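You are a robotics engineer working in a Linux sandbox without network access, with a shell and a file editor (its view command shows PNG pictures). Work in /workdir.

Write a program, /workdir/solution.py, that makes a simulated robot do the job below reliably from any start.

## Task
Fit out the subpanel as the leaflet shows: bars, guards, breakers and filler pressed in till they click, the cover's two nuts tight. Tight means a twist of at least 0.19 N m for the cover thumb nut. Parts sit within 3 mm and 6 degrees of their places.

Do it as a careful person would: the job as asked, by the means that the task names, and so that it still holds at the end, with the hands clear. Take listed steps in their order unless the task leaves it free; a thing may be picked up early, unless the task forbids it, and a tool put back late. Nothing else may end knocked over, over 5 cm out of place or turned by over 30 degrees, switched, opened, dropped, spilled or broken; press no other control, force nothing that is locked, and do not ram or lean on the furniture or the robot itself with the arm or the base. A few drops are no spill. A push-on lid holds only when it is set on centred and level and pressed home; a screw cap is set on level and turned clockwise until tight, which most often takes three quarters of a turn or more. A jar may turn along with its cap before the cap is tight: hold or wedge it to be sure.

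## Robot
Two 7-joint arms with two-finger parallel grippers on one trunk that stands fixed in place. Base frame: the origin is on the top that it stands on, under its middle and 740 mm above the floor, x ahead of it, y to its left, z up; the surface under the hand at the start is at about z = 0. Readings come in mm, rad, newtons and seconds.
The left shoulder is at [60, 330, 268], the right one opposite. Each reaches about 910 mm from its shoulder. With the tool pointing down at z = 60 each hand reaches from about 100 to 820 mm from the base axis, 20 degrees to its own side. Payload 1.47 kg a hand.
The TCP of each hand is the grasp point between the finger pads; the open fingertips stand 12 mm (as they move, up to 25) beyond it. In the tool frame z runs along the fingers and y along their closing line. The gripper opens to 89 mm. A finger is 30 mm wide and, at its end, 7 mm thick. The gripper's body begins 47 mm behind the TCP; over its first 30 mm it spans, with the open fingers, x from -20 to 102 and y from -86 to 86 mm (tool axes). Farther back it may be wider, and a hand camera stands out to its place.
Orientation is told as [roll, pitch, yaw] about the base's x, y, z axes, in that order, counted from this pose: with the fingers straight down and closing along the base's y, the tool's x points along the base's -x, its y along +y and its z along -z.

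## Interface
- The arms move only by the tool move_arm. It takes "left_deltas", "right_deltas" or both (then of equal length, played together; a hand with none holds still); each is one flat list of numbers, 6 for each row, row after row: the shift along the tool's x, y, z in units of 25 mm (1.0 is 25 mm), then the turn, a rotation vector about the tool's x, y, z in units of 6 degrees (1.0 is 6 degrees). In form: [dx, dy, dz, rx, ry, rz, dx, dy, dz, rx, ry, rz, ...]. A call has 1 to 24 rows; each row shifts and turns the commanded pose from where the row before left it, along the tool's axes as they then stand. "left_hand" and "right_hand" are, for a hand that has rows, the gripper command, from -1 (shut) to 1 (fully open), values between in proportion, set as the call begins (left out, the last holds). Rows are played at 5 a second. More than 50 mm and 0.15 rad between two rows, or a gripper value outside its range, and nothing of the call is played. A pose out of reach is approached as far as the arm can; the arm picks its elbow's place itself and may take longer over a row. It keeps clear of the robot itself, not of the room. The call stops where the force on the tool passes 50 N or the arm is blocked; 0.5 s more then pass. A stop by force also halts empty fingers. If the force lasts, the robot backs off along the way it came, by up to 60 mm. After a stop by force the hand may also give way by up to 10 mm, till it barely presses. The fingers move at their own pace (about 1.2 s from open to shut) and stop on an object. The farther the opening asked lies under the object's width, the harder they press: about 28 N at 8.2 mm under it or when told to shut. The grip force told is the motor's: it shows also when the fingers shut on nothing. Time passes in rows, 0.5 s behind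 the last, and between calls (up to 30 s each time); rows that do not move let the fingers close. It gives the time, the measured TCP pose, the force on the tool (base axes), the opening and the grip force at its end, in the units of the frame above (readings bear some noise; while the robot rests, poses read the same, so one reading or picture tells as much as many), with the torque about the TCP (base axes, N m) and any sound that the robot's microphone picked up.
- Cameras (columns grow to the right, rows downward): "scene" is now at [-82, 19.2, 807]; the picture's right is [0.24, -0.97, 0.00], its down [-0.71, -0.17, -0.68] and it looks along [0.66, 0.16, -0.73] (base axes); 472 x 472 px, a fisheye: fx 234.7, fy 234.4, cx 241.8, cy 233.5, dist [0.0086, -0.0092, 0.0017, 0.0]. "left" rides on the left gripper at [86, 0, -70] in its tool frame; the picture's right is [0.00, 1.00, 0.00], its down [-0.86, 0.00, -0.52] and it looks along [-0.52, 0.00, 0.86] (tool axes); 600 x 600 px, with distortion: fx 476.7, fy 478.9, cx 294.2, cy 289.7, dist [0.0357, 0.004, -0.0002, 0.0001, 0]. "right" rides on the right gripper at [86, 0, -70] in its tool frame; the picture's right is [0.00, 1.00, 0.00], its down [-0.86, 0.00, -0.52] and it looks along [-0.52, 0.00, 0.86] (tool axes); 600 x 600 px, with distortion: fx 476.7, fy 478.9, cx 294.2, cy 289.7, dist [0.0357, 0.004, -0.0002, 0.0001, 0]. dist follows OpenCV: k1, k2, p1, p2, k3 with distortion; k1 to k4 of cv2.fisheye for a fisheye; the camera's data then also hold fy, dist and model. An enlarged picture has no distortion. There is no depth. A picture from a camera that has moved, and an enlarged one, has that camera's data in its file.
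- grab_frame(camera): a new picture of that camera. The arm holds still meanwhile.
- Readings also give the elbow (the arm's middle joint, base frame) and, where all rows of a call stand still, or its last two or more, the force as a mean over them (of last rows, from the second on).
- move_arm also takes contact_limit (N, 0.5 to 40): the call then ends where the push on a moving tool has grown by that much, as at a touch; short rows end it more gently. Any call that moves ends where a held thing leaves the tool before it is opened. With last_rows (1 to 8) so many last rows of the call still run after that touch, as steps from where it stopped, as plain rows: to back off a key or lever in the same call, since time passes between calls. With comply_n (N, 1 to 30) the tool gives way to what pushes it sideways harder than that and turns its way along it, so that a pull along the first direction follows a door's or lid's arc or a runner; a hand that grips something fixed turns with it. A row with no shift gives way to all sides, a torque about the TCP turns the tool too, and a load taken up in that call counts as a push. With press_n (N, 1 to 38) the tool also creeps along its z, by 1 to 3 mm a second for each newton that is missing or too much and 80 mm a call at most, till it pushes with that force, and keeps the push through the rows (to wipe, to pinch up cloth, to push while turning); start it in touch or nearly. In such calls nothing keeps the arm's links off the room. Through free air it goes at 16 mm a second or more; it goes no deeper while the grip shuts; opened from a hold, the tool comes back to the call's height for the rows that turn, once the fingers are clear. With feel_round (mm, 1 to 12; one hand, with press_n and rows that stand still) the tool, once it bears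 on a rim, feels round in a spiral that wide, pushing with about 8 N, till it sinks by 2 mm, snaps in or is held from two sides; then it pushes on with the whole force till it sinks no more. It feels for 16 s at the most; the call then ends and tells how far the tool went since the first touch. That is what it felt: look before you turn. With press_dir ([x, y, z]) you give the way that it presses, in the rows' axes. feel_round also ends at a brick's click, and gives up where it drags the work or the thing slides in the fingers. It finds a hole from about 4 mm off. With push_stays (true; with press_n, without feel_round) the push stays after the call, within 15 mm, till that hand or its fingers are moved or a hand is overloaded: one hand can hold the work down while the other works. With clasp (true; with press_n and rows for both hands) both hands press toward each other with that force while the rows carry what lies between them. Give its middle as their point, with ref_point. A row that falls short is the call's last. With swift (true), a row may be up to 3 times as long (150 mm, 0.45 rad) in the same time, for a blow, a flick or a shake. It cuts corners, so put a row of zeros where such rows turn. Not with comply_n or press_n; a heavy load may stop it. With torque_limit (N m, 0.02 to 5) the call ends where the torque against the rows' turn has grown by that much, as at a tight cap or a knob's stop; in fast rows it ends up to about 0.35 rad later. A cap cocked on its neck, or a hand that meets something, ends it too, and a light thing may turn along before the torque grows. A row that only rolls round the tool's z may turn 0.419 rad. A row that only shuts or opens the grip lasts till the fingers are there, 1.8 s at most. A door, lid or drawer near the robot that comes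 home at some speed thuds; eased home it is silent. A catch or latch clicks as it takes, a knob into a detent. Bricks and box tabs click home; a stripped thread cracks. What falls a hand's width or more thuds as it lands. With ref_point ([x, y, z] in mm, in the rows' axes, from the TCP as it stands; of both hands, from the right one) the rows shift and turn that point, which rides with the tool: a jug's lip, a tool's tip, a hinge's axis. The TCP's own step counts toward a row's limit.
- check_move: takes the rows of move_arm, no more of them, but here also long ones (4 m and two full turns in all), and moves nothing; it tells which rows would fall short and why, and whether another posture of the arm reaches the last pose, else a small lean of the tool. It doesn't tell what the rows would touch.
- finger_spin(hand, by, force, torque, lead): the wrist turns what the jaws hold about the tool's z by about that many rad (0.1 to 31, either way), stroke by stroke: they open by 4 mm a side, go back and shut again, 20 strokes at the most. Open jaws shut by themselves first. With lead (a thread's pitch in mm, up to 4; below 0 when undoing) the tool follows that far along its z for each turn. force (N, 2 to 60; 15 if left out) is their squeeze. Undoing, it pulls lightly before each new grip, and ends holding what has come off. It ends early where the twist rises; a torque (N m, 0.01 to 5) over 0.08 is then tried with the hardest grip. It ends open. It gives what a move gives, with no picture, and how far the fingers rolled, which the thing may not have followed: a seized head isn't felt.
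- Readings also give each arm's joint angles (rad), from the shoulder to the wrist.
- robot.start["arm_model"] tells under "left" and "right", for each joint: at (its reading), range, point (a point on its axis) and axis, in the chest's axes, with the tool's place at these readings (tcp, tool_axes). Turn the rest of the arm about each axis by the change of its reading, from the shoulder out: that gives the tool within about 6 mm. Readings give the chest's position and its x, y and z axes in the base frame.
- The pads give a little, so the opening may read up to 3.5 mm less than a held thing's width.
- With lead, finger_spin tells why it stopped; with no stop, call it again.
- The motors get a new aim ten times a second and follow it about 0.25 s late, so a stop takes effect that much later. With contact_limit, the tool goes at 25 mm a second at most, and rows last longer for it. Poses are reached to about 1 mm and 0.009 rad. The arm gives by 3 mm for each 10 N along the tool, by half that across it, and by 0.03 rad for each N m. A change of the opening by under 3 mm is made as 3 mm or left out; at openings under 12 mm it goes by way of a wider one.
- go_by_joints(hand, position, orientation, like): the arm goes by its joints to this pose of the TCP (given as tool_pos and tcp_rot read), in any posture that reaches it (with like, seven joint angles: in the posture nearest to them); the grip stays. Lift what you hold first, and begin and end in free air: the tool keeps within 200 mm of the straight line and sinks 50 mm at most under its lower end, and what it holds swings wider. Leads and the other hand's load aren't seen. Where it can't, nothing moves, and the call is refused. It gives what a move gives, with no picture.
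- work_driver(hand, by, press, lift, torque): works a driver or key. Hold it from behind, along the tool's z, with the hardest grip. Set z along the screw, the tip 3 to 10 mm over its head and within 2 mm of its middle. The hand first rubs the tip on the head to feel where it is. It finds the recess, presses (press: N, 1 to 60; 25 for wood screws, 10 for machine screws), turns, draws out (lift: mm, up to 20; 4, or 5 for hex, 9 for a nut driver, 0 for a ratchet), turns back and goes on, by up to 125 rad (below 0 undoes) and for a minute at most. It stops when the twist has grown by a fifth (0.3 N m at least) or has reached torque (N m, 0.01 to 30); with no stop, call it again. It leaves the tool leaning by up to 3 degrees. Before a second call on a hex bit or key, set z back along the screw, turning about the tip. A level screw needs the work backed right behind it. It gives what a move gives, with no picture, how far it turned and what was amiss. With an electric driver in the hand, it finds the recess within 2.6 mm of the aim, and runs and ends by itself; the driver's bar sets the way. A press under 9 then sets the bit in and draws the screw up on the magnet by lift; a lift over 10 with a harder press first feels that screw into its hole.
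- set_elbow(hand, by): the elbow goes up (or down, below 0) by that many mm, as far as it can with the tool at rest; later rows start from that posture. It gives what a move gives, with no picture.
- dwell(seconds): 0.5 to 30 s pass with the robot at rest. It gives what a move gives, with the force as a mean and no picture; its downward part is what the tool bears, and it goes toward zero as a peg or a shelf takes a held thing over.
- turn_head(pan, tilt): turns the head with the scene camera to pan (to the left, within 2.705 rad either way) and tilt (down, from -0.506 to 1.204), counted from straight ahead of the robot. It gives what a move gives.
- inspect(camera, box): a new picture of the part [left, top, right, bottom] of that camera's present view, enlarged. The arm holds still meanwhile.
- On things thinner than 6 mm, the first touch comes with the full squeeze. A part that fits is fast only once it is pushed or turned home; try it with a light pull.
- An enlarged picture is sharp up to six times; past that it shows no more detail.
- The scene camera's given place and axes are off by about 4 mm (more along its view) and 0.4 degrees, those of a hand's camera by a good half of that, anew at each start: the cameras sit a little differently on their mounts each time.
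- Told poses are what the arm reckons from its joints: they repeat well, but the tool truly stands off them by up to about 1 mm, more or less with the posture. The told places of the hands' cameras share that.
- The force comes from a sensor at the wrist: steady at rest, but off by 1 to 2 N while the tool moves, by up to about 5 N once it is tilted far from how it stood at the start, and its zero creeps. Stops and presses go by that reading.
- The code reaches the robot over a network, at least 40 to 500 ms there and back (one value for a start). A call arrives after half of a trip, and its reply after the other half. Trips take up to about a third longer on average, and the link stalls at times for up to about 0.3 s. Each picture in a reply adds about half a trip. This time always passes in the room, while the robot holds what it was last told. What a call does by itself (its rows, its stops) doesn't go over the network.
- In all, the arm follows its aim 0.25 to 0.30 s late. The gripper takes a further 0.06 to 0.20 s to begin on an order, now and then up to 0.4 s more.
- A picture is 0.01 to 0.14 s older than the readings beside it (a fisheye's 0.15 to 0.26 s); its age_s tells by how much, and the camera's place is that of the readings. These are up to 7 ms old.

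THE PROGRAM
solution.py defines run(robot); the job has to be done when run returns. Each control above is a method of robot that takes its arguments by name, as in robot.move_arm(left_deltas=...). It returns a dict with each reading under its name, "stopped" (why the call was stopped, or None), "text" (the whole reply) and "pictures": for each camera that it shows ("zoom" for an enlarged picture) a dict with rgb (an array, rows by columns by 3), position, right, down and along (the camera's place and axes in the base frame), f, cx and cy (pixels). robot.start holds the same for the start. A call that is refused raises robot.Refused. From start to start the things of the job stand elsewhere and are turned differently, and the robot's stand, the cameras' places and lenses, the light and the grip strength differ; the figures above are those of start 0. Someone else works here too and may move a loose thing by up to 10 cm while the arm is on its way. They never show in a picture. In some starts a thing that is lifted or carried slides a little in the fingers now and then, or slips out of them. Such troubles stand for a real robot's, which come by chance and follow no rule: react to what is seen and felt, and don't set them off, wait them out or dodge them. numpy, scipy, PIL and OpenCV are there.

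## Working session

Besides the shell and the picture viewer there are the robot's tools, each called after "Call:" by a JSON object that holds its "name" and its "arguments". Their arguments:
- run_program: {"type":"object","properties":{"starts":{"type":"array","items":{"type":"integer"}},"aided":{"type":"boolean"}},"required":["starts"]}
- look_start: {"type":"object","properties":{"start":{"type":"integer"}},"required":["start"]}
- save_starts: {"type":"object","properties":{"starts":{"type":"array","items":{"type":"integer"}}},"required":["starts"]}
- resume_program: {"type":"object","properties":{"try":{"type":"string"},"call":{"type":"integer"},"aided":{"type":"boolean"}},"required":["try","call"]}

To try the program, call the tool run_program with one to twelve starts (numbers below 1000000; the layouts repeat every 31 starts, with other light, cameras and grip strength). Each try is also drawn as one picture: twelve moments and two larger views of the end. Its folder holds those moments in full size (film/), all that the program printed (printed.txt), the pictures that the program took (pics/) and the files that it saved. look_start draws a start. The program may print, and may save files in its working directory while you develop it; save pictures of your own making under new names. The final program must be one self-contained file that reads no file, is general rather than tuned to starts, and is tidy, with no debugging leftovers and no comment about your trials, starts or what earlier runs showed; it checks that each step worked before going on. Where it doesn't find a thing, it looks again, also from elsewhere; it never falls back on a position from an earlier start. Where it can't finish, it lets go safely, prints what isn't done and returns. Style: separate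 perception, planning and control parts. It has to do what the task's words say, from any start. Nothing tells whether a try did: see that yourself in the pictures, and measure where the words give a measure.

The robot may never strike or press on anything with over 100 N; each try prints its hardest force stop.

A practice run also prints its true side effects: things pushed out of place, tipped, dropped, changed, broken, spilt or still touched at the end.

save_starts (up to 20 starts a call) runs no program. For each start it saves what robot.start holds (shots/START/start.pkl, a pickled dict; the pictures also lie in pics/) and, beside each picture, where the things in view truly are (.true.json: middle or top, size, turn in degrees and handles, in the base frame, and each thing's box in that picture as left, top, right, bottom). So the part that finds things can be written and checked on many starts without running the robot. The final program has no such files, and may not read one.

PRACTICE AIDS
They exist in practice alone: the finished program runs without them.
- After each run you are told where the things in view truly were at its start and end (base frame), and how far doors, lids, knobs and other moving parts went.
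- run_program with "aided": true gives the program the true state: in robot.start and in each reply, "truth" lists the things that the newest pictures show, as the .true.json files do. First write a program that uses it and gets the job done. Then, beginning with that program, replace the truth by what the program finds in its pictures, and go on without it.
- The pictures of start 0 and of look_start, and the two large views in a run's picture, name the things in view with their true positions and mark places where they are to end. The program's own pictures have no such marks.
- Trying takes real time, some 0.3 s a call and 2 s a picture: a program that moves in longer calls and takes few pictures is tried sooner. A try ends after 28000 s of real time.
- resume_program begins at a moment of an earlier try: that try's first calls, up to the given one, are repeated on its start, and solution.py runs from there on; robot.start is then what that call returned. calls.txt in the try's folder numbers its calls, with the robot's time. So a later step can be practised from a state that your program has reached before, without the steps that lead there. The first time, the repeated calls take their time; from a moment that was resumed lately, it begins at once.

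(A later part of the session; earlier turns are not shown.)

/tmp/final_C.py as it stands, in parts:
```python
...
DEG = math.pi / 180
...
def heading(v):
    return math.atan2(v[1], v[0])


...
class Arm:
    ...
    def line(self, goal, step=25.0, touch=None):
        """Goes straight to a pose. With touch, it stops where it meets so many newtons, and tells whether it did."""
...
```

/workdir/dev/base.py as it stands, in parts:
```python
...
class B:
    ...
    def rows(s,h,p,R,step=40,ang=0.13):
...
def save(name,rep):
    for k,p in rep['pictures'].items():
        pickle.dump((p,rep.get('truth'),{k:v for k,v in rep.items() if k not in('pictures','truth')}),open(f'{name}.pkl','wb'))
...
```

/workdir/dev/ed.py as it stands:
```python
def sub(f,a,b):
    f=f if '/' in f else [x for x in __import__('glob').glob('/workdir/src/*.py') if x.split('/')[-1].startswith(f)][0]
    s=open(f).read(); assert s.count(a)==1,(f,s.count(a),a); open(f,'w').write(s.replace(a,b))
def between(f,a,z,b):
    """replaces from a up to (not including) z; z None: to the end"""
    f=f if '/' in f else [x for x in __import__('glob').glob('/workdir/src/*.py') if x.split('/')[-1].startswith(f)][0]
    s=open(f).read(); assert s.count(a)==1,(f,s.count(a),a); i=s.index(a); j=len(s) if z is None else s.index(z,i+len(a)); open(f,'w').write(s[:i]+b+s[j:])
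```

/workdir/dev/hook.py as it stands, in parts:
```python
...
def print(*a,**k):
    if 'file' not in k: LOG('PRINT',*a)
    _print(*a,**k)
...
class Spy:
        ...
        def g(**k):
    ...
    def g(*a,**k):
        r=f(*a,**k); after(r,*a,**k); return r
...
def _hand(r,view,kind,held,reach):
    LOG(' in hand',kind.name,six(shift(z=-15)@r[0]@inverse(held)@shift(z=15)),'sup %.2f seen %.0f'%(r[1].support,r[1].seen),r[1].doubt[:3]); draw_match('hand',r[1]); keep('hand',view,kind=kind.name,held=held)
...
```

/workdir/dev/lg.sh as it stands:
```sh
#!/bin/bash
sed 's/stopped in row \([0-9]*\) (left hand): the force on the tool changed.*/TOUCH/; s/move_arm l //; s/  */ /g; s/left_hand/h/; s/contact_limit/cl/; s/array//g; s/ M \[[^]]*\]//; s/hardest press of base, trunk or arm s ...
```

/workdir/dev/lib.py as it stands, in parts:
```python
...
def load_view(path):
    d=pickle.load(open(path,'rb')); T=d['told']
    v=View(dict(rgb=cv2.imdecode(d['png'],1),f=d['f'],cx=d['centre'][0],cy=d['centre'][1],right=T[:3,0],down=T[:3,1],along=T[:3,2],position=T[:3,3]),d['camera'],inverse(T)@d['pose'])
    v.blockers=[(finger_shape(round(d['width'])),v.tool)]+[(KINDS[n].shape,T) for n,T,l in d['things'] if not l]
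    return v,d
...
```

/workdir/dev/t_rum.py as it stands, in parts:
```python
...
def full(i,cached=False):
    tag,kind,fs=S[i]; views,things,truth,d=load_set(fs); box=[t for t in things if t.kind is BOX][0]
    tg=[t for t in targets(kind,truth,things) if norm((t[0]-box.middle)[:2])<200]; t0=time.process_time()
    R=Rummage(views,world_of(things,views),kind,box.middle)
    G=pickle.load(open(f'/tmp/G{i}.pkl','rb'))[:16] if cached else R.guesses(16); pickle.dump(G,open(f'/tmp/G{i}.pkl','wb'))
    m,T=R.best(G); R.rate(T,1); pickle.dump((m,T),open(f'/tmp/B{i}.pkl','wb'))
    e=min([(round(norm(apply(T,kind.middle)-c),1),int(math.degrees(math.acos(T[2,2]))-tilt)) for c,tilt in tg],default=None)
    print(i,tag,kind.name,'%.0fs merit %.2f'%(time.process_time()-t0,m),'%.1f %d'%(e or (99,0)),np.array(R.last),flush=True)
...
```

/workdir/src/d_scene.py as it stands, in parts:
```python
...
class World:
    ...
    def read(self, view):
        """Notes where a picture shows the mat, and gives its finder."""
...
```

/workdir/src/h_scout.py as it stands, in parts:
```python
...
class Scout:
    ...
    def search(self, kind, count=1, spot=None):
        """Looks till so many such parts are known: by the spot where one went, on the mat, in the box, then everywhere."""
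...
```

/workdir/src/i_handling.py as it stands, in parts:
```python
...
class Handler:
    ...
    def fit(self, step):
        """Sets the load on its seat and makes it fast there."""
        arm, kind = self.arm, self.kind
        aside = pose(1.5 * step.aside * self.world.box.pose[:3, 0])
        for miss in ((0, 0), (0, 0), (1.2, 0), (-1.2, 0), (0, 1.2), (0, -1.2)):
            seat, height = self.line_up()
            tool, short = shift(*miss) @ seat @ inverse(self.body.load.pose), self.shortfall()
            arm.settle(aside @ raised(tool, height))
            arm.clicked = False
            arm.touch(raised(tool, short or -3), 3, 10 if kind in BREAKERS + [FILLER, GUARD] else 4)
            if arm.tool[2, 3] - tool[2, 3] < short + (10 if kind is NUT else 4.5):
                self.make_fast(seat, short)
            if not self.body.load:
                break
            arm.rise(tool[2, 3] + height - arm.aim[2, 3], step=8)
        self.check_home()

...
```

```bash
cd /workdir; dev/lg.sh 042_start114 | awk -F'[][ ]' '$2>=200 && $2<=245 || $2>=345 && $2<=375' | cut -c1-200 | grep -v "pregrasp"; dev/lg.sh 042_start114 | awk -F'[][ ]' '$2>=250 && $2<=345' | grep "box fit"; ls runs/042_start114/o025* runs/042_start114/o034*; for s in 108 109 110 111 112 118 94 97 102 103 114; do echo -n "$s: "; dev/lg.sh 042_start$s | awk '/STEP/{st=$0} /TOUCH True/{ if (st ~ /guard/) printf "%s ", $(NF-1) }'; echo; done
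```

```text
[200 410s 1457] {'h': -0.57} p [ 395.6 -100.8 70.5] F [-0.3 0. 0.2] w 19.2 
[202 412s 1463] {'h': -1.0} p [ 395.5 -100.5 92.1] F [-0.2 -0.3 0.1] w 0.0 
[204 415s 1472] {'cl': 4} p [396.2 -80.9 77.3] F [-0.3 0.4 0.5] w 0.0 TOUCH
[204 415s 1472] TOUCH True [0.37 0.42 1.13] False
[205 416s 1476] {} p [396.2 -81.1 77.1] F [-0.2 0.1 9.8] w 0.0 
[206 418s 1480] {} p [396.1 -81.1 77. ] F [-0.4 0.7 18.5] w 0.0 
[207 419s 1484] {} p [395.5 -80.9 76. ] F [-1. 1.4 28.3] w 0.0 {'heard': 'snap'} 
[209 421s 1491] STEP left guard
[211 421s 1495] MOVE guard left from [389.33 193.13 9.5 ] r0 final lean 0>0 w 22/36 to [ 395.68 -171.06 39. ]
[213 425s 1503] {'h': -0.19} p [395.3 -80.2 111.3] F [-0.2 0. 0.3] w 36.0 
[216 430s 1514] {'cl': 8} p [388.9 193.7 54.2] F [0.4 0.2 0.2] w 36.0 
[219 433s 1524] {'cl': 8} p [388.9 192.7 31.9] F [ 0.3 -0.4 0.8] w 36.0 
[220 434s 1529] {'h': -0.78} p [388.6 192.9 31.6] F [ 0.1 -0.4 0.4] w 21.9 
[220 434s 1530] CARRY guard low 109 len 382 direct 364 1
[224 442s 1565] {'cl': 8} p [ 395.9 -171.5 91.5] F [-0.3 -0.1 0.1] w 21.9 
[225 442s 1567] in hand guard [-0.12 -0.32 -0.17 -0.06 -0.18 0.03] sup 0.83 seen 27 [0.1 0.15 0.29]
[225 442s 1568] box fit [-0.23 0.37 0.27 -1.49 -0.9 0.62] sup 0.68 seen 490
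[229 448s 1590] {'cl': 10} p [ 395.5 -171. 70.4] F [-0.6 1. 1.4] w 21.9 TOUCH
[229 448s 1590] TOUCH True [ 0. -0.01 3.85] False
[230 449s 1595] {} p [ 395.3 -170.9 70.3] F [-0.1 1.2 8.7] w 21.9 
[232 451s 1601] {'h': -0.37} p [ 395.3 -171. 70.3] F [-0.3 0. 0.6] w 27.6 
[234 454s 1607] {'h': -1.0} p [ 394.6 -171.1 92.3] F [ 0.1 0.1 -0.1] w 0.0 
[236 456s 1616] {'cl': 4} p [ 394.8 -171.7 82.1] F [-0.3 0.1 0.5] w 0.0 TOUCH
[236 456s 1616] TOUCH True [-0.62 -1.07 2.06] False
[237 458s 1621] {} p [ 394.9 -171.3 81.9] F [-0.3 -1. 7.9] w 0.0 
[238 459s 1625] {} p [ 394.9 -171.2 80.6] F [-1. 0.9 15.9] w 0.0 {'heard': 'snap'} 
[240 461s 1632] STEP right guard
[242 461s 1636] MOVE guard left from [446.09 193.2 9.5 ] r0 final lean 0>0 w 22/36 to [ 395.57 -216.06 39. ]
[244 465s 1642] {'h': -0.19} p [ 394.3 -171.9 115.3] F [-0.2 -0.1 0.1] w 36.0 
[346 642s 2341] {'cl': 10} p [ 395.2 -216.7 81.6] F [-0.3 0. 0.2] w 21.9 TOUCH
[346 642s 2341] TOUCH True [ 0.1 -0.6 14.98] False
[348 644s 2353] {'cl': 8} p [ 395.1 -216.5 91.4] F [0. 0. 0.1] w 21.9 
[349 644s 2355] in hand guard [ 0.06 -0.01 -0.07 -0.07 -0.04 0.01] sup 0.82 seen 30 [0.1 0.13 0.29]
[349 644s 2356] box fit [-0.21 0.42 -0.02 -0.57 -0.96 -0.06] sup 0.66 seen 385
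[353 649s 2382] {'cl': 10} p [ 396.4 -216.7 82.1] F [-0.9 -0.4 0.7] w 21.9 TOUCH
[353 649s 2382] TOUCH True [ 0.19 -0.69 15.73] False
[355 651s 2397] {'cl': 8} p [ 395.4 -216.9 91.6] F [-0.6 0.2 0.1] w 21.9 
[356 651s 2400] in hand guard [ 0.05 0. -0.07 -0.01 -0.06 -0. ] sup 0.81 seen 30 [0.1 0.13 0.29]
[356 651s 2400] box fit [-0.23 0.48 0.04 -0.9 -1.04 -0.32] sup 0.67 seen 383
[360 656s 2428] {'cl': 10} p [ 394.5 -216.3 70.3] F [-0.4 2.4 6.6] w 21.9 
[360 656s 2428] MISS [ 0.79 -0.36 3.93] F [-0.4 2.4 6.6] 
[360 656s 2428] TOUCH False [ 0.79 -0.36 3.93] False
[361 657s 2435] {} p [ 394.5 -216.1 70.3] F [0.4 0.2 9.1] w 21.9 
[363 659s 2444] {'h': -0.37} p [ 394.5 -216.2 70.2] F [-0.3 0. -0.2] w 27.6 
[365 662s 2453] {'h': -1.0} p [ 394.7 -216. 92.3] F [ 0.1 -0.3 0.2] w 0.0 
[367 665s 2465] {'cl': 4} p [ 395.9 -216. 82. ] F [-0.4 0.1 0.9] w 0.0 TOUCH
[367 665s 2465] TOUCH True [ 0.6 -0.46 2.18] False
[368 666s 2471] {} p [ 395.5 -215.9 81.9] F [0. 0.5 7.8] w 0.0 
[369 667s 2477] {} p [ 395.5 -215.7 81.7] F [-0.5 1.4 17.4] w 0.0 
[370 668s 2483] {} p [ 395.4 -215.1 81. ] F [-0.4 0.9 24.9] w 0.0 {'heard': 'snap'} 
[372 670s 2491] STEP main breaker in bay 1
[374 670s 2518] MOVE main breaker left from [414.09 315.45 25. ] r1 rest 0 lean -38>52 w 72/86 to [536. 316. 0.]
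[256 481s 1701] box fit [-0.32 0.25 0.4 -0.42 -0.93 0.06] sup 0.68 seen 383
[263 488s 1730] box fit [-0.21 0.26 0.1 -0.67 -0.63 -0.31] sup 0.67 seen 387
[270 495s 1758] box fit [-0.04 0.25 0.32 -0.54 -1.04 -0.05] sup 0.67 seen 388
[277 503s 1789] box fit [-0.12 0.31 0.28 -0.85 -0.69 0.12] sup 0.68 seen 382
[282 509s 1817] box fit [-0.18 0.16 0.34 -1.08 -0.62 0.03] sup 0.68 seen 389
[289 516s 1851] box fit [-0.13 -0.07 0.61 -1.37 -1.02 0.14] sup 0.67 seen 389
[337 631s 2288] box fit [-0.23 0.03 0.15 -0.34 -1.11 0.23] sup 0.68 seen 386
[344 638s 2323] box fit [-0.18 0.31 0.15 -0.24 -1.08 -0.02] sup 0.67 seen 387
runs/042_start114/o0256_box.jpg
runs/042_start114/o0256_hand.jpg
runs/042_start114/o0344_box.jpg
runs/042_start114/o0344_hand.jpg
runs/042_start114/o0349_box.jpg
runs/042_start114/o0349_hand.jpg
108: 14.72] 14.62] 15.41] 2.45] 3.62] 2.39] 
109: 3.65] 3.64] 
110: 13.84] ] 1.72] 14.25] 
111: 14.34] 3.27] 2.35] 4.22] 2.45] 
112: 2.25] 14.44] ] 
118: ] 4.37] 2.97] 5.43] 
94: ] 4.24] 2.29] 
97: 5.02] ] 14.45] 14.38] 15.21] 4.16] 2.76] 
102: ] 14.42] 15.65] 3.73] 2.17] 4.04] ] 
103: ] 15.21] ] ] 2.88] 4.97] 2.57] 
114: 3.85] 2.06] 14.43] 15.67] ] 14.67] 14.45] 16.01] 4.65] 14.79] 14.98] 15.73] 2.18] 
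```

```bash
cd /workdir; export OMP_NUM_THREADS=1 OPENBLAS_NUM_THREADS=1; sed -n 1,227p src/b_models.py | grep -n -i -B1 -A8 "guard\|lug" | cut -c1-180 | head -90; cat > /tmp/g.py <<'E'
exec(open('/workdir/dev/lib.py').read())
import re
MISS=((0,0),(0,0),(1.2,0),(-1.2,0),(0,1.2),(0,-1.2)); rows=[]
for run in sorted(glob.glob('/workdir/runs/042*')+glob.glob('/workdir/runs/036*')+glob.glob('/workdir/runs/035*')):
    if not os.path.exists(run+'/log.txt'): continue
    on=False
    for l in open(run+'/log.txt'):
        n=int(re.match(r'\[(\d+)',l).group(1)) if l.startswith('[') else 0
        if 'MOVE' in l: on='MOVE guard' in l and 'final' in l; k=0; last=None; side=l.split()[5]
        if 'STEP' in l or 'PRINT' in l: on=False
        if on and 'in hand' in l: last=n
        if on and ' TOUCH ' in l and last and k<6 and re.search(r'TOUCH (True|False) \[',l):
            r=np.array(re.search(r'\[([^\]]*)\] (True|False)$',l.strip()).group(1).split('[')[-1].split(),float)
            f=f'{run}/k{last:04d}_hand.pkl'
            if os.path.exists(f):
                v,d=load_view(f); o=np.append(np.add(MISS[k],r[:2]),0)
                rows.append((r[2]<7.5,*o[:2],*(v.tool[:3,:3].T@o)[:2],k,heading(v.tool[:,0])/DEG,int(run.split('start')[1])))
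            k+=1; last=None
            if r[2]<7.5: on=False
R=np.array(rows); np.save('/tmp/g.npy',R); print(len(R))
for k in range(6): print(k,(R[:,5]==k).sum(),R[R[:,5]==k,0].mean())
im=np.full((500,1000,3),255,'u1')
for j in (0,1):
    cv2.line(im,(500*j,250),(500*j+500,250),(200,200,200)); cv2.line(im,(500*j+250,0),(500*j+250,500),(200,200,200)); cv2.rectangle(im,(500*j+150,150),(500*j+350,350),(220,220,220))
    for r in R: cv2.circle(im,(int(500*j+250+100*r[1+2*j]),int(250-100*r[2+2*j])),5,(0,160,0) if r[0] else (0,0,255),-1 if r[5]==0 else 1)
cv2.imwrite('/tmp/m.png',im)
for h in np.unique((R[:,6]/90).round()%4): s=((R[:,6]/90).round()%4==h)&(R[:,5]==0); print('yaw',h*90,s.sum(),R[s,0].mean())
E
python3 /tmp/g.py
```

```text
102-RIM, PLATE = 66.0, 4.0  # the height of the box, and the thickness of its cover
103:HOLDERS, LUGS, STUDS = [(35, -66), (-60, 66)], [(30, 66), (75, 66)], [(116, 56), (-116, -70)]
104-
105-
106-def box():
107-    solids = [block(span(131), span(91), (0, 4))]
108-    for s in SIDES:
109-        solids += [block(span(135), (s * 91, s * 95), (0, RIM + 0.3)), block((s * 131, s * 135), span(91), (0, RIM + 0.3)),
110-                   block((s * 135, s * 157), span(11), (0, 3))]
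111-    solids += tray(0, 0, (101.9, 36.6), 19, 30, 5, 2, 3)
--
115-        solids += tray(x, y, (half, 7), 37, 41, 3.5, 1.8, 2)
116:    for x, y in LUGS:
117-        solids += [block(span(12, x), span(12, y), (4, 39), 1),
118-                   np.vstack([block(span(a, x), span(b, y), (39, top)) for a, b, top in ((7, 5, 51), (5, 7, 51), (5, 5, 53))])]
119-    for x, y in STUDS:
120-        solids += [lathe(x, y, [(7, 4), (7, RIM)]), lathe(x, y, [(3, RIM), (3, 82), (2, 83)])]
121-    return Kind("box", [("steel", solid) for solid in solids], piece=7.93)
122-
123-
124-def cover():
--
131-
132:def guard():
133-    walls = [block(span(11), (s * 7.4, s * 11), (0, 15)) for s in SIDES] + [block((s * 7.4, s * 11), span(7.4), (0, 15)) for s in SIDES]
134-    painted = [("yellow", solid) for solid in walls + [block(span(11), span(11), (15, 19), 0.9)]]
135:    return Kind("guard", painted, (Z, X, -Z), 1, 4, [(axis, block(span(11), span(11), (0, 19))) for axis in (0, 1)], piece=5.0)
136-
137-
138-def nut():
139-    painted = [("brass", lathe(0, 0, [(12, 4.5), (12, 14)], 24)), ("brass", lathe(0, 0, [(7.7, 0), (7.7, 4.5)], 20))]
140-    pinches = [(1, block(span(4), span(12), (4.5, 14))), (2, block(span(6), span(6), (0, 14)))]
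141-    return Kind("nut", painted, (Z, X, -Z), 1, 36, pinches, marks=ring((0, 0, 0), 4, -Z) + ring((0, 0, 14), 4, Z))
142-
143-
144-def filler():
145:    plug, handle = block(span(10.5), span(21.6), (0, 6)), block(span(6), span(16), (8, 18), 1.2)
146:    painted = [("dark", plug), ("dark", block(span(12), span(26), (6, 8))), ("dark", handle)]
147-    pinches = [(axis, solid) for axis in (0, 1) for solid in (handle, block(span(12), span(26), (4, 10)))]
148-    return Kind("filler", painted, (Z, (0.88, 0, -0.47), (0.97, 0, 0.24), -Z), 1, 2, pinches, piece=5.0)
149-
150-
151:BOX, COVER, GUARD, NUT, FILLER = box(), cover(), guard(), nut(), filler()
152-GROUND_BAR, NEUTRAL_BAR = BARS = bar("ground bar", 5, "brass"), bar("neutral bar", 7, "silver")
153-MAIN = breaker("main breaker", 25, "dark", "white")
154-BLUE = breaker("blue breaker", 12, "dark", "blue")
155-RED = breaker("red breaker", 12, "grey", "red")
156-FAULT = breaker("ground fault breaker", 12, "white", "dark", button=True)
157-SLIM_BREAKERS = [BLUE, RED, FAULT]  # these differ in little but their colours
158-BREAKERS = [MAIN] + SLIM_BREAKERS
159-LEAFLET = Kind("leaflet", [("white", extrude(0, span(210), [(-96, 0), (-93, 0), (57, 265), (60, 265)])),
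--
165-                     ("dark", np.vstack([lathe(-5, 0, [(24, 130)]), lathe(-85, 0, [(24, 850)])]))], piece=100.0)
166:PARTS = [GROUND_BAR, NEUTRAL_BAR, GUARD, MAIN, BLUE, RED, FAULT, NUT, FILLER]
167-
168-WIDEST = 89.0
169-CAMERA = pose((86, 0, -70), turn(Y, -0.5434)[:3, :3] @ turn(Z, math.pi / 2)[:3, :3])  # in the tool's frame
170-PAD = 15.5  # half the width of a finger
171-
172-
173-def fingertip(width):
174-    """How far the fingertips stand beyond the TCP at this opening."""
--
219-    steps = [Step(kind.name, kind, shift(*at, 37), along_bar) for kind, at in zip(BARS, HOLDERS)]
220:    steps += [Step(f"{which} guard", GUARD, shift(*at, 39), from_above(22, 5, [(0, 0)], (math.pi / 2, -math.pi / 2)))
221:              for which, at in zip(("left", "right"), LUGS)]
222-    steps += [Step(f"{kind.name} in bay {int(n)}", kind, shift(bay(n), 0, 19), from_above(42, 46, [(5 * aside, 0)]), aside)
223-              for kind, n, aside in ((MAIN, 1.5, 0), (BLUE, 3, 1), (BLUE, 6, 0), (RED, 4, 1), (RED, 5, 0), (FAULT, 7, 1))]
224-    steps += [Step(COVER.name, COVER, shift(z=RIM), from_above(12, 6.5, [(0, -44)], leans=(0, -12 * DEG, 12 * DEG)))]
225-    steps += [Step(f"{which} nut", NUT, shift(*at, RIM + PLATE), from_above(24, 3.5, [(0, 0)], np.arange(4) * math.pi / 2))
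226-              for which, at in zip(("far", "near"), STUDS)]
227-    return steps + [Step(FILLER.name, FILLER, shift(bay(8), 0, RIM), from_above(32, 9.5, [(4.5, 0)]), 1)]
198
0 83 0.5542168674698795
1 37 0.32432432432432434
2 25 0.0
3 25 0.44
4 14 0.0
5 14 0.0
yaw 0.0 49 0.6326530612244898
yaw 180.0 34 0.4411764705882353
```

View /tmp/m.png

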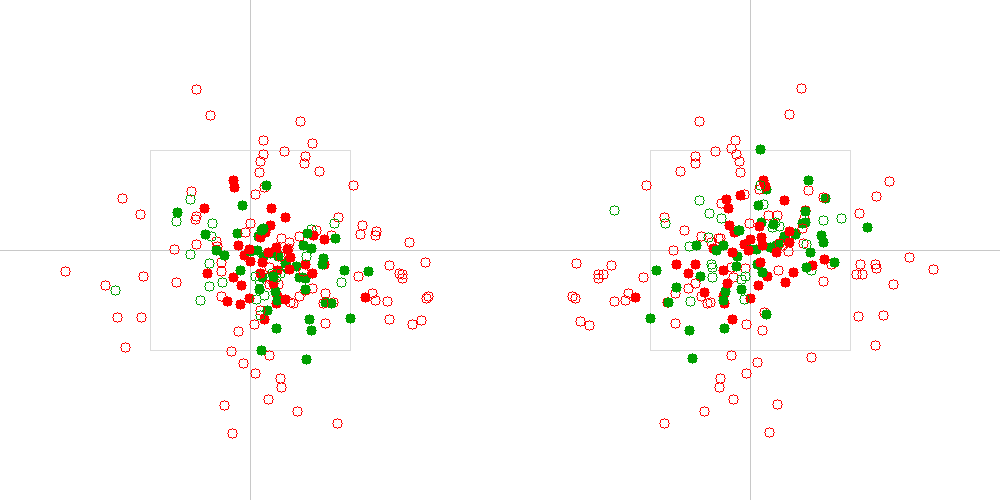

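```bash
cd /workdir; python3 - <<'E'
exec(open('dev/ed.py').read())
sub('i_h','for miss in ((0, 0), (0, 0), (1.2, 0), (-1.2, 0), (0, 1.2), (0, -1.2)):','for miss in ((0, 0), (-0.6, 0), (0, 0), (-1.2, 0), (1, 0), (0, 1), (0, -1)):')
E
sed -n 1,100p src/b_models.py; sed -n 168,218p src/b_models.py; cat src/e_kinematics.py
```

```text
# =============================================================================
# Models: the subpanel, its parts, the leaflet's steps and the gripper.
# The box's x runs to the robot's right and its y away from the robot.
# =============================================================================

SIDES = (-1, 1)


def span(half, middle=0.0):
    return middle - half, middle + half


def ring(middle, radius, normal, sides=10):
    """The rim of a hole, as lines drawn on a face."""
    spoke = radius * np.roll(normal, 1)
    points = [middle + apply(turn(normal, 2 * math.pi * k / sides), spoke) for k in range(sides)]
    return [(points[k - 1], points[k], normal) for k in range(sides)]


class Kind:
    """A sort of thing: how it looks, how it can lie, and between which faces it can be pinched.

    painted: (paint, solid) pairs.
    ups: the directions in it that can point up when it lies still; so many of the first are the usual ones.
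    repeat: how often it looks the same in a full turn about its z.
    pinches: (axis, block): the block's two faces across that axis take the fingers.
    flips: axes about which half a turn leaves its outline nearly the same.
    pitch: a shift along its x that leaves most of its edges where they were.
    bulk: the solids that the arms keep clear of, if these are more than it has.
    """

    def __init__(self, name, painted, ups=(Z,), usual=1, repeat=1, pinches=(), flips=(), marks=(), piece=6.0, pitch=0, bulk=None):
        self.name, self.usual, self.repeat, self.pinches = name, usual, repeat, pinches
        self.paints = [paint for paint, _ in painted]
        self.shape = Shape([solid for _, solid in painted], piece, marks)
        self.middle = (self.shape.low + self.shape.high) / 2
        self.radius = norm(self.shape.corners - self.middle).max()
        self.twins = [turn(Z, 2 * math.pi * k / repeat) for k in range(repeat)]
        self.slides = [shift(s * pitch) for s in SIDES if pitch]
        self.aliases = self.slides + [pose(self.middle) @ turn(axis, math.pi) @ pose(-self.middle) for axis in flips]
        self.bulk = bulk or self.shape.solids
        self.rests = [self.grounded(righting(up)) for up in unit(np.array(ups))]

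    def grounded(self, T):
        """A pose turned like this one, in which the thing lies on the table over the origin."""
        middle = apply(T, self.middle)
        return shift(-middle[0], -middle[1], -apply(T, self.shape.corners)[:, 2].min()) @ T

    def settled(self, T):
        """This pose, or the rest on the table that it is very near to."""
        up = max(((rest @ twin)[2, :3] for rest in self.rests for twin in self.twins), key=T[2, :3].dot)
        rest = shift(*apply(T, self.middle)[:2]) @ self.grounded(righting(T[:3, :3] @ up) @ T)
        return rest if self.gap(rest, T) < 2.5 else T

    def gap(self, A, B):
        """How far a thing's corners move, at most, between two poses."""
        return min(norm(apply(A @ twin - B, self.shape.corners)).max() for twin in self.twins)

    def rest_of(self, T):
        """The number of the rest that a thing in this pose is nearest to."""
        return int(np.argmax([max((T @ twin)[2, :3] @ rest[2, :3] for twin in self.twins) for rest in self.rests]))


def breaker(name, half, body, handle, button=False):
    foot = [(-half, 14), (half, 14)] + [(s * (half - inset), z) for s in SIDES for inset, z in ((0, 2.5), (2.3, 0))]
    casing, nose = block(span(half), span(36), (14, 44), 1.2), block(span(half), span(21), (44, 64), 1.2)
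    lever = block(span(half - 3), (-2, 7), (64, 73), 1.2)
    painted = [(body, extrude(1, (-36, 13.8), foot)), (body, extrude(1, (18.2, 36), foot)),
               (body, casing), (body, nose), (handle, lever)]
    if button:
        painted.append(("button", block(span(5), (9.5, 17.5), (64, 67), 0.6)))
    whole = block(span(half), span(36), (0, 44))
    pinches = [(1, whole), (1, nose), (0, whole), (0, block(span(half), span(21), (0, 64)))]
    pinches += [(2, block(span(half - 2), ys, (0, top))) for ys, top in (((-21, -2), 64), ((-2, 7), 73), ((-36, -22), 44), ((22, 36), 44))]
    return Kind(name, painted, (Z, X, -X, Y, -Y), 3, 1, pinches, [Z])


def bar(name, screws, paint):
    body, places = block(span(7 * screws + 1), span(6.5), (0, 16), 1.2), 14 * np.arange(screws) - 7 * (screws - 1)
    heads = [lathe(x, 0, [(3.9, 16), (3.9, 16.9)], 10) for x in places]
    holes = [line for x in places for s in SIDES for line in ring((x, s * 6.5, 8), 2.1, s * Y, 8)]
    return Kind(name, [(paint, solid) for solid in [body] + heads], (Z, Y, X, -Z), 2, 2, [(axis, body) for axis in range(3)], [X], holes, pitch=14)


def tray(x, y, inner, floor, top, wall, lead, deep):
    """A holder on its pedestal: four walls, each with a sloping lead-in."""
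    def section(middle, half, s):
        return [(middle + s * (half + out), z) for out, z in ((0, floor), (wall, floor), (wall, top), (lead, top), (0, top - deep))]
    solids = [block(span(inner[0] + wall, x), span(inner[1] + wall, y), (4, floor), 1)]
    for s in SIDES:
        solids += [extrude(0, span(inner[0], x), section(y, inner[1], s)),
                   extrude(1, span(inner[1] + wall, y), section(x, inner[0], s))]
    return solids


def bay(number):
    return (number - 4.5) * 25.4

WIDEST = 89.0
CAMERA = pose((86, 0, -70), turn(Y, -0.5434)[:3, :3] @ turn(Z, math.pi / 2)[:3, :3])  # in the tool's frame
PAD = 15.5  # half the width of a finger


def fingertip(width):
    """How far the fingertips stand beyond the TCP at this opening."""
    return math.sqrt(55 ** 2 - (width / 2 - 8.9) ** 2) - 29.5


def fingers(width):
    tip, inner = fingertip(width), width / 2
    solids = []
    for s in SIDES:
        solids += [block(span(PAD), (s * inner, s * (inner + 7)), (tip - 42, tip)),
                   block(span(8.5), (s * (inner + 7), s * (inner + 13)), (tip - 46, tip - 10))]
    return solids


def hand(width):
    """The gripper behind its fingers, with its camera."""
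    tip, inner = fingertip(width), width / 2
    link = [(inner + 5, tip - 42), (inner + 16, tip - 42), (inner + 38, tip - 65), (inner + 48, tip - 76), (inner + 36, tip - 86), (inner, tip - 70)]
    camera = block((73, 117), span(14), (-100, -62))
    return [extrude(0, span(12), [(s * y, z) for y, z in link]) for s in SIDES] + [
        np.vstack([block(span(22), span(50), (-60, -47)), block(span(38), span(45), (-150, -130))]),
        block((-58, -32), span(16), (-120, -82)), camera, np.vstack([block((80, 95), span(8), (-100, -85)), block((30, 40), span(8), (-135, -120))])]


def about_pads(T):
    """A motion about the middle of the pads, in the tool's frame."""
    return shift(z=15) @ T @ shift(z=-15)


def hanging(position, yaw, lean=0.0):
    """A tool pose with the camera toward yaw; lean tips the fingers toward the camera's side."""
    return pose(position) @ turn(Z, yaw) @ turn(X, math.pi) @ turn(Y, lean)


Grip = namedtuple("Grip", "tool width")  # the tool's pose in the thing's frame, and the thing's width there
Step = namedtuple("Step", "name kind seat grips aside", defaults=[0])  # aside: 1 if its only neighbour is on its left


def from_above(width, tip, places, yaws=(0, math.pi), leans=(0,)):
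    """Grips with the fingertips at this height of a part, which leave them room at its seat."""
    return [Grip(hanging((x, y, tip + PAD * abs(math.sin(lean))), yaw, lean) @ shift(z=-fingertip(width)), width)
            for (x, y), yaw, lean in itertools.product(places, yaws, leans)]


def leaflet_steps():
    along_bar = from_above(13, 6, [(x, 0) for x in (0, -10, 10, -20, 20)])

# =============================================================================
# Planning, part 1: the arms' kinematics
# =============================================================================

FINGERS_DOWN = np.diag([-1.0, 1.0, -1.0])  # the tool's axes at zero roll, pitch and yaw


def tool_pose(position, angles):
    return pose(position, Rotation.from_euler("xyz", angles).as_matrix() @ FINGERS_DOWN)


def tool_angles(T):
    R = T[:3, :3] @ FINGERS_DOWN
    yaw = math.atan2(R[1, 0], R[0, 0])
    rest = flat(0, 0, -yaw)[:3, :3] @ R
    return [math.atan2(-rest[1, 2], rest[1, 1]), math.atan2(-rest[2, 0], rest[0, 0]), yaw]


class Kinematics:
    def __init__(self, start, side):
        model, chest = start["arm_model"][side], np.array(start["chest position"])
        self.zero = np.array(model["at"])
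        self.low, self.high = np.array(model["range"]).T + [[0.06], [-0.06]]
        self.points, self.axes = np.array(model["point"]) + chest, unit(np.array(model["axis"]))
        self.tool = pose(np.array(model["tcp"]) + chest, Rotation.from_matrix(np.transpose(model["tool_axes"])).as_matrix())
        self.base, self.sense = self.points[0, :2], np.sign(self.axes[0, 2])
        self.cross = np.array([np.cross(np.eye(3), axis) for axis in self.axes])

    def forward(self, joints):
        """Tool poses, and each joint's point and axis, for rows of joint angles."""
        angles = np.atleast_2d(joints) - self.zero
        rotation, offset = np.tile(np.eye(3), (len(angles), 1, 1)), np.zeros((len(angles), 3))
        points, axes = [], []
        for angle, point, axis, cross in zip(angles.T[..., None, None], self.points, self.axes, self.cross):
            points.append(rotation @ point + offset)
            axes.append(rotation @ axis)
            rotation = rotation @ (np.eye(3) + np.sin(angle) * cross + (1 - np.cos(angle)) * (cross @ cross))
            offset = points[-1] - rotation @ point
        tools = np.tile(np.eye(4), (len(angles), 1, 1))
        tools[:, :3, :3], tools[:, :3, 3] = rotation @ self.tool[:3, :3], rotation @ self.tool[:3, 3] + offset
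        return tools, np.stack(points, 1), np.stack(axes, 1)

    def spine(self, joints):
        """Points along the middle of the forearm, and of the wrist."""
        tools, points, axes = self.forward(joints)
        back = axes[:, 4] * np.sign(((points[:, 3] - points[:, 4]) * axes[:, 4]).sum(1))[:, None]
        bulge = np.array([(0, 45), (60, 50), (120, 30)]) @ np.stack([back, axes[:, 5]], 1)  # the forearm bends round the wrist
        return (points[:, 4, None] + np.hstack([np.arange(0, 301, 50)[:, None] * back[:, None], bulge]),
                tools[:, None, :3, 3] - np.arange(165, 260, 45)[:, None] * tools[:, None, :3, 2])

    def upright_posture(self, goals):
        """A first guess with the elbow up and the arm in one plane."""
        wrist = goals[:, :2, 3] - 250 * goals[:, :2, 2] - self.base
        swing = np.arctan2(wrist[:, 1], wrist[:, 0])
        yaw = np.arctan2(goals[:, 1, 0] + goals[:, 0, 1], goals[:, 0, 0] - goals[:, 1, 1])
        joints = np.tile([0, 0.2, 0, 1.9, 0, 1.05, 0], (len(goals), 1))
        joints[:, 0], joints[:, 6] = self.sense * swing, -self.sense * wrap(yaw - swing)
        return joints

    def solve(self, goals, seeds=None, rounds=40, elbow_up=True):
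        """Joint angles for tool poses, and whether they reach them."""
        goals = np.reshape(goals, (-1, 4, 4))
        joints = self.upright_posture(goals) if seeds is None else np.broadcast_to(seeds, (len(goals), 7))
        for left in range(rounds, -1, -1):
            tools, points, axes = self.forward(joints)
            twist = Rotation.from_matrix(goals[:, :3, :3] @ tools[:, :3, :3].transpose(0, 2, 1)).as_rotvec()
            error = np.hstack([(goals[:, :3, 3] - tools[:, :3, 3]) / 300, twist])
            if not left:
                return joints, norm(error) < 0.002
            slopes = np.concatenate([np.cross(axes, tools[:, None, :3, 3] - points) / 300, axes], 2)
            solver = slopes @ np.linalg.inv(slopes.transpose(0, 2, 1) @ slopes + 1e-3 * np.eye(6))
            drift = joints * [0, 0, -0.4, 0, 0, 0, 0] * (elbow_up and left > 8)
            step = drift + np.einsum("nij,nj->ni", solver, error - np.einsum("nij,ni->nj", slopes, drift))
            step *= np.minimum(1, 0.35 / np.maximum(np.abs(step).max(1, keepdims=True), 1e-9))
            joints = np.clip(joints + step, self.low, self.high)
```

```bash
cd /workdir; ls; wc -l src/*; cat /tmp/b.py; ls runs | tail -20
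```

```text
data
dev
mockout
pics
runs
shots
solution.py
src
src_bak1
src_bak10_rake
src_bak11
src_bak2
src_bak3
src_bak4
src_bak5
src_bak6
src_bak7
src_bak8
src_bak9
start0
states
   184 src/a_geometry.py
   227 src/b_models.py
   184 src/c_matching.py
   447 src/d_scene.py
   158 src/d_tumbled.py
    77 src/e_kinematics.py
   482 src/f_planner.py
   223 src/g_control.py
   220 src/h_scout.py
   214 src/i_handling.py
   148 src/j_job.py
  2564 total
exec(open('/workdir/dev/lib.py').read())
w,P,todo,d=load_state('/workdir/runs/036_start67/s0107.pkl'); P.refused.clear()
th=w.of_kind(GROUND_BAR)[0]
for k in range(6):
    t,m=next(P.choices([th],todo[0]),(None,None))
    if not m: break
    T=t.pose@m.grip.tool
    print(t.kind.name,m.side,m.rakes,'w',m.grip.width,m.opening,'tcp',T[:3,3],'x',T[:3,0],'y',T[:3,1],'z',T[:3,2],'off %.0f'%P.off_trunks(T[None],m.opening)[0], 'goal',m.goal[:3,3])
    P.refused.append((m.side,T))
036_start84
036_start86
036_start89
037_start67
038_start67
039_start67
040_start67
041_start67
042_start102
042_start103
042_start108
042_start109
042_start110
042_start111
042_start112
042_start113
042_start114
042_start118
042_start94
042_start97
```

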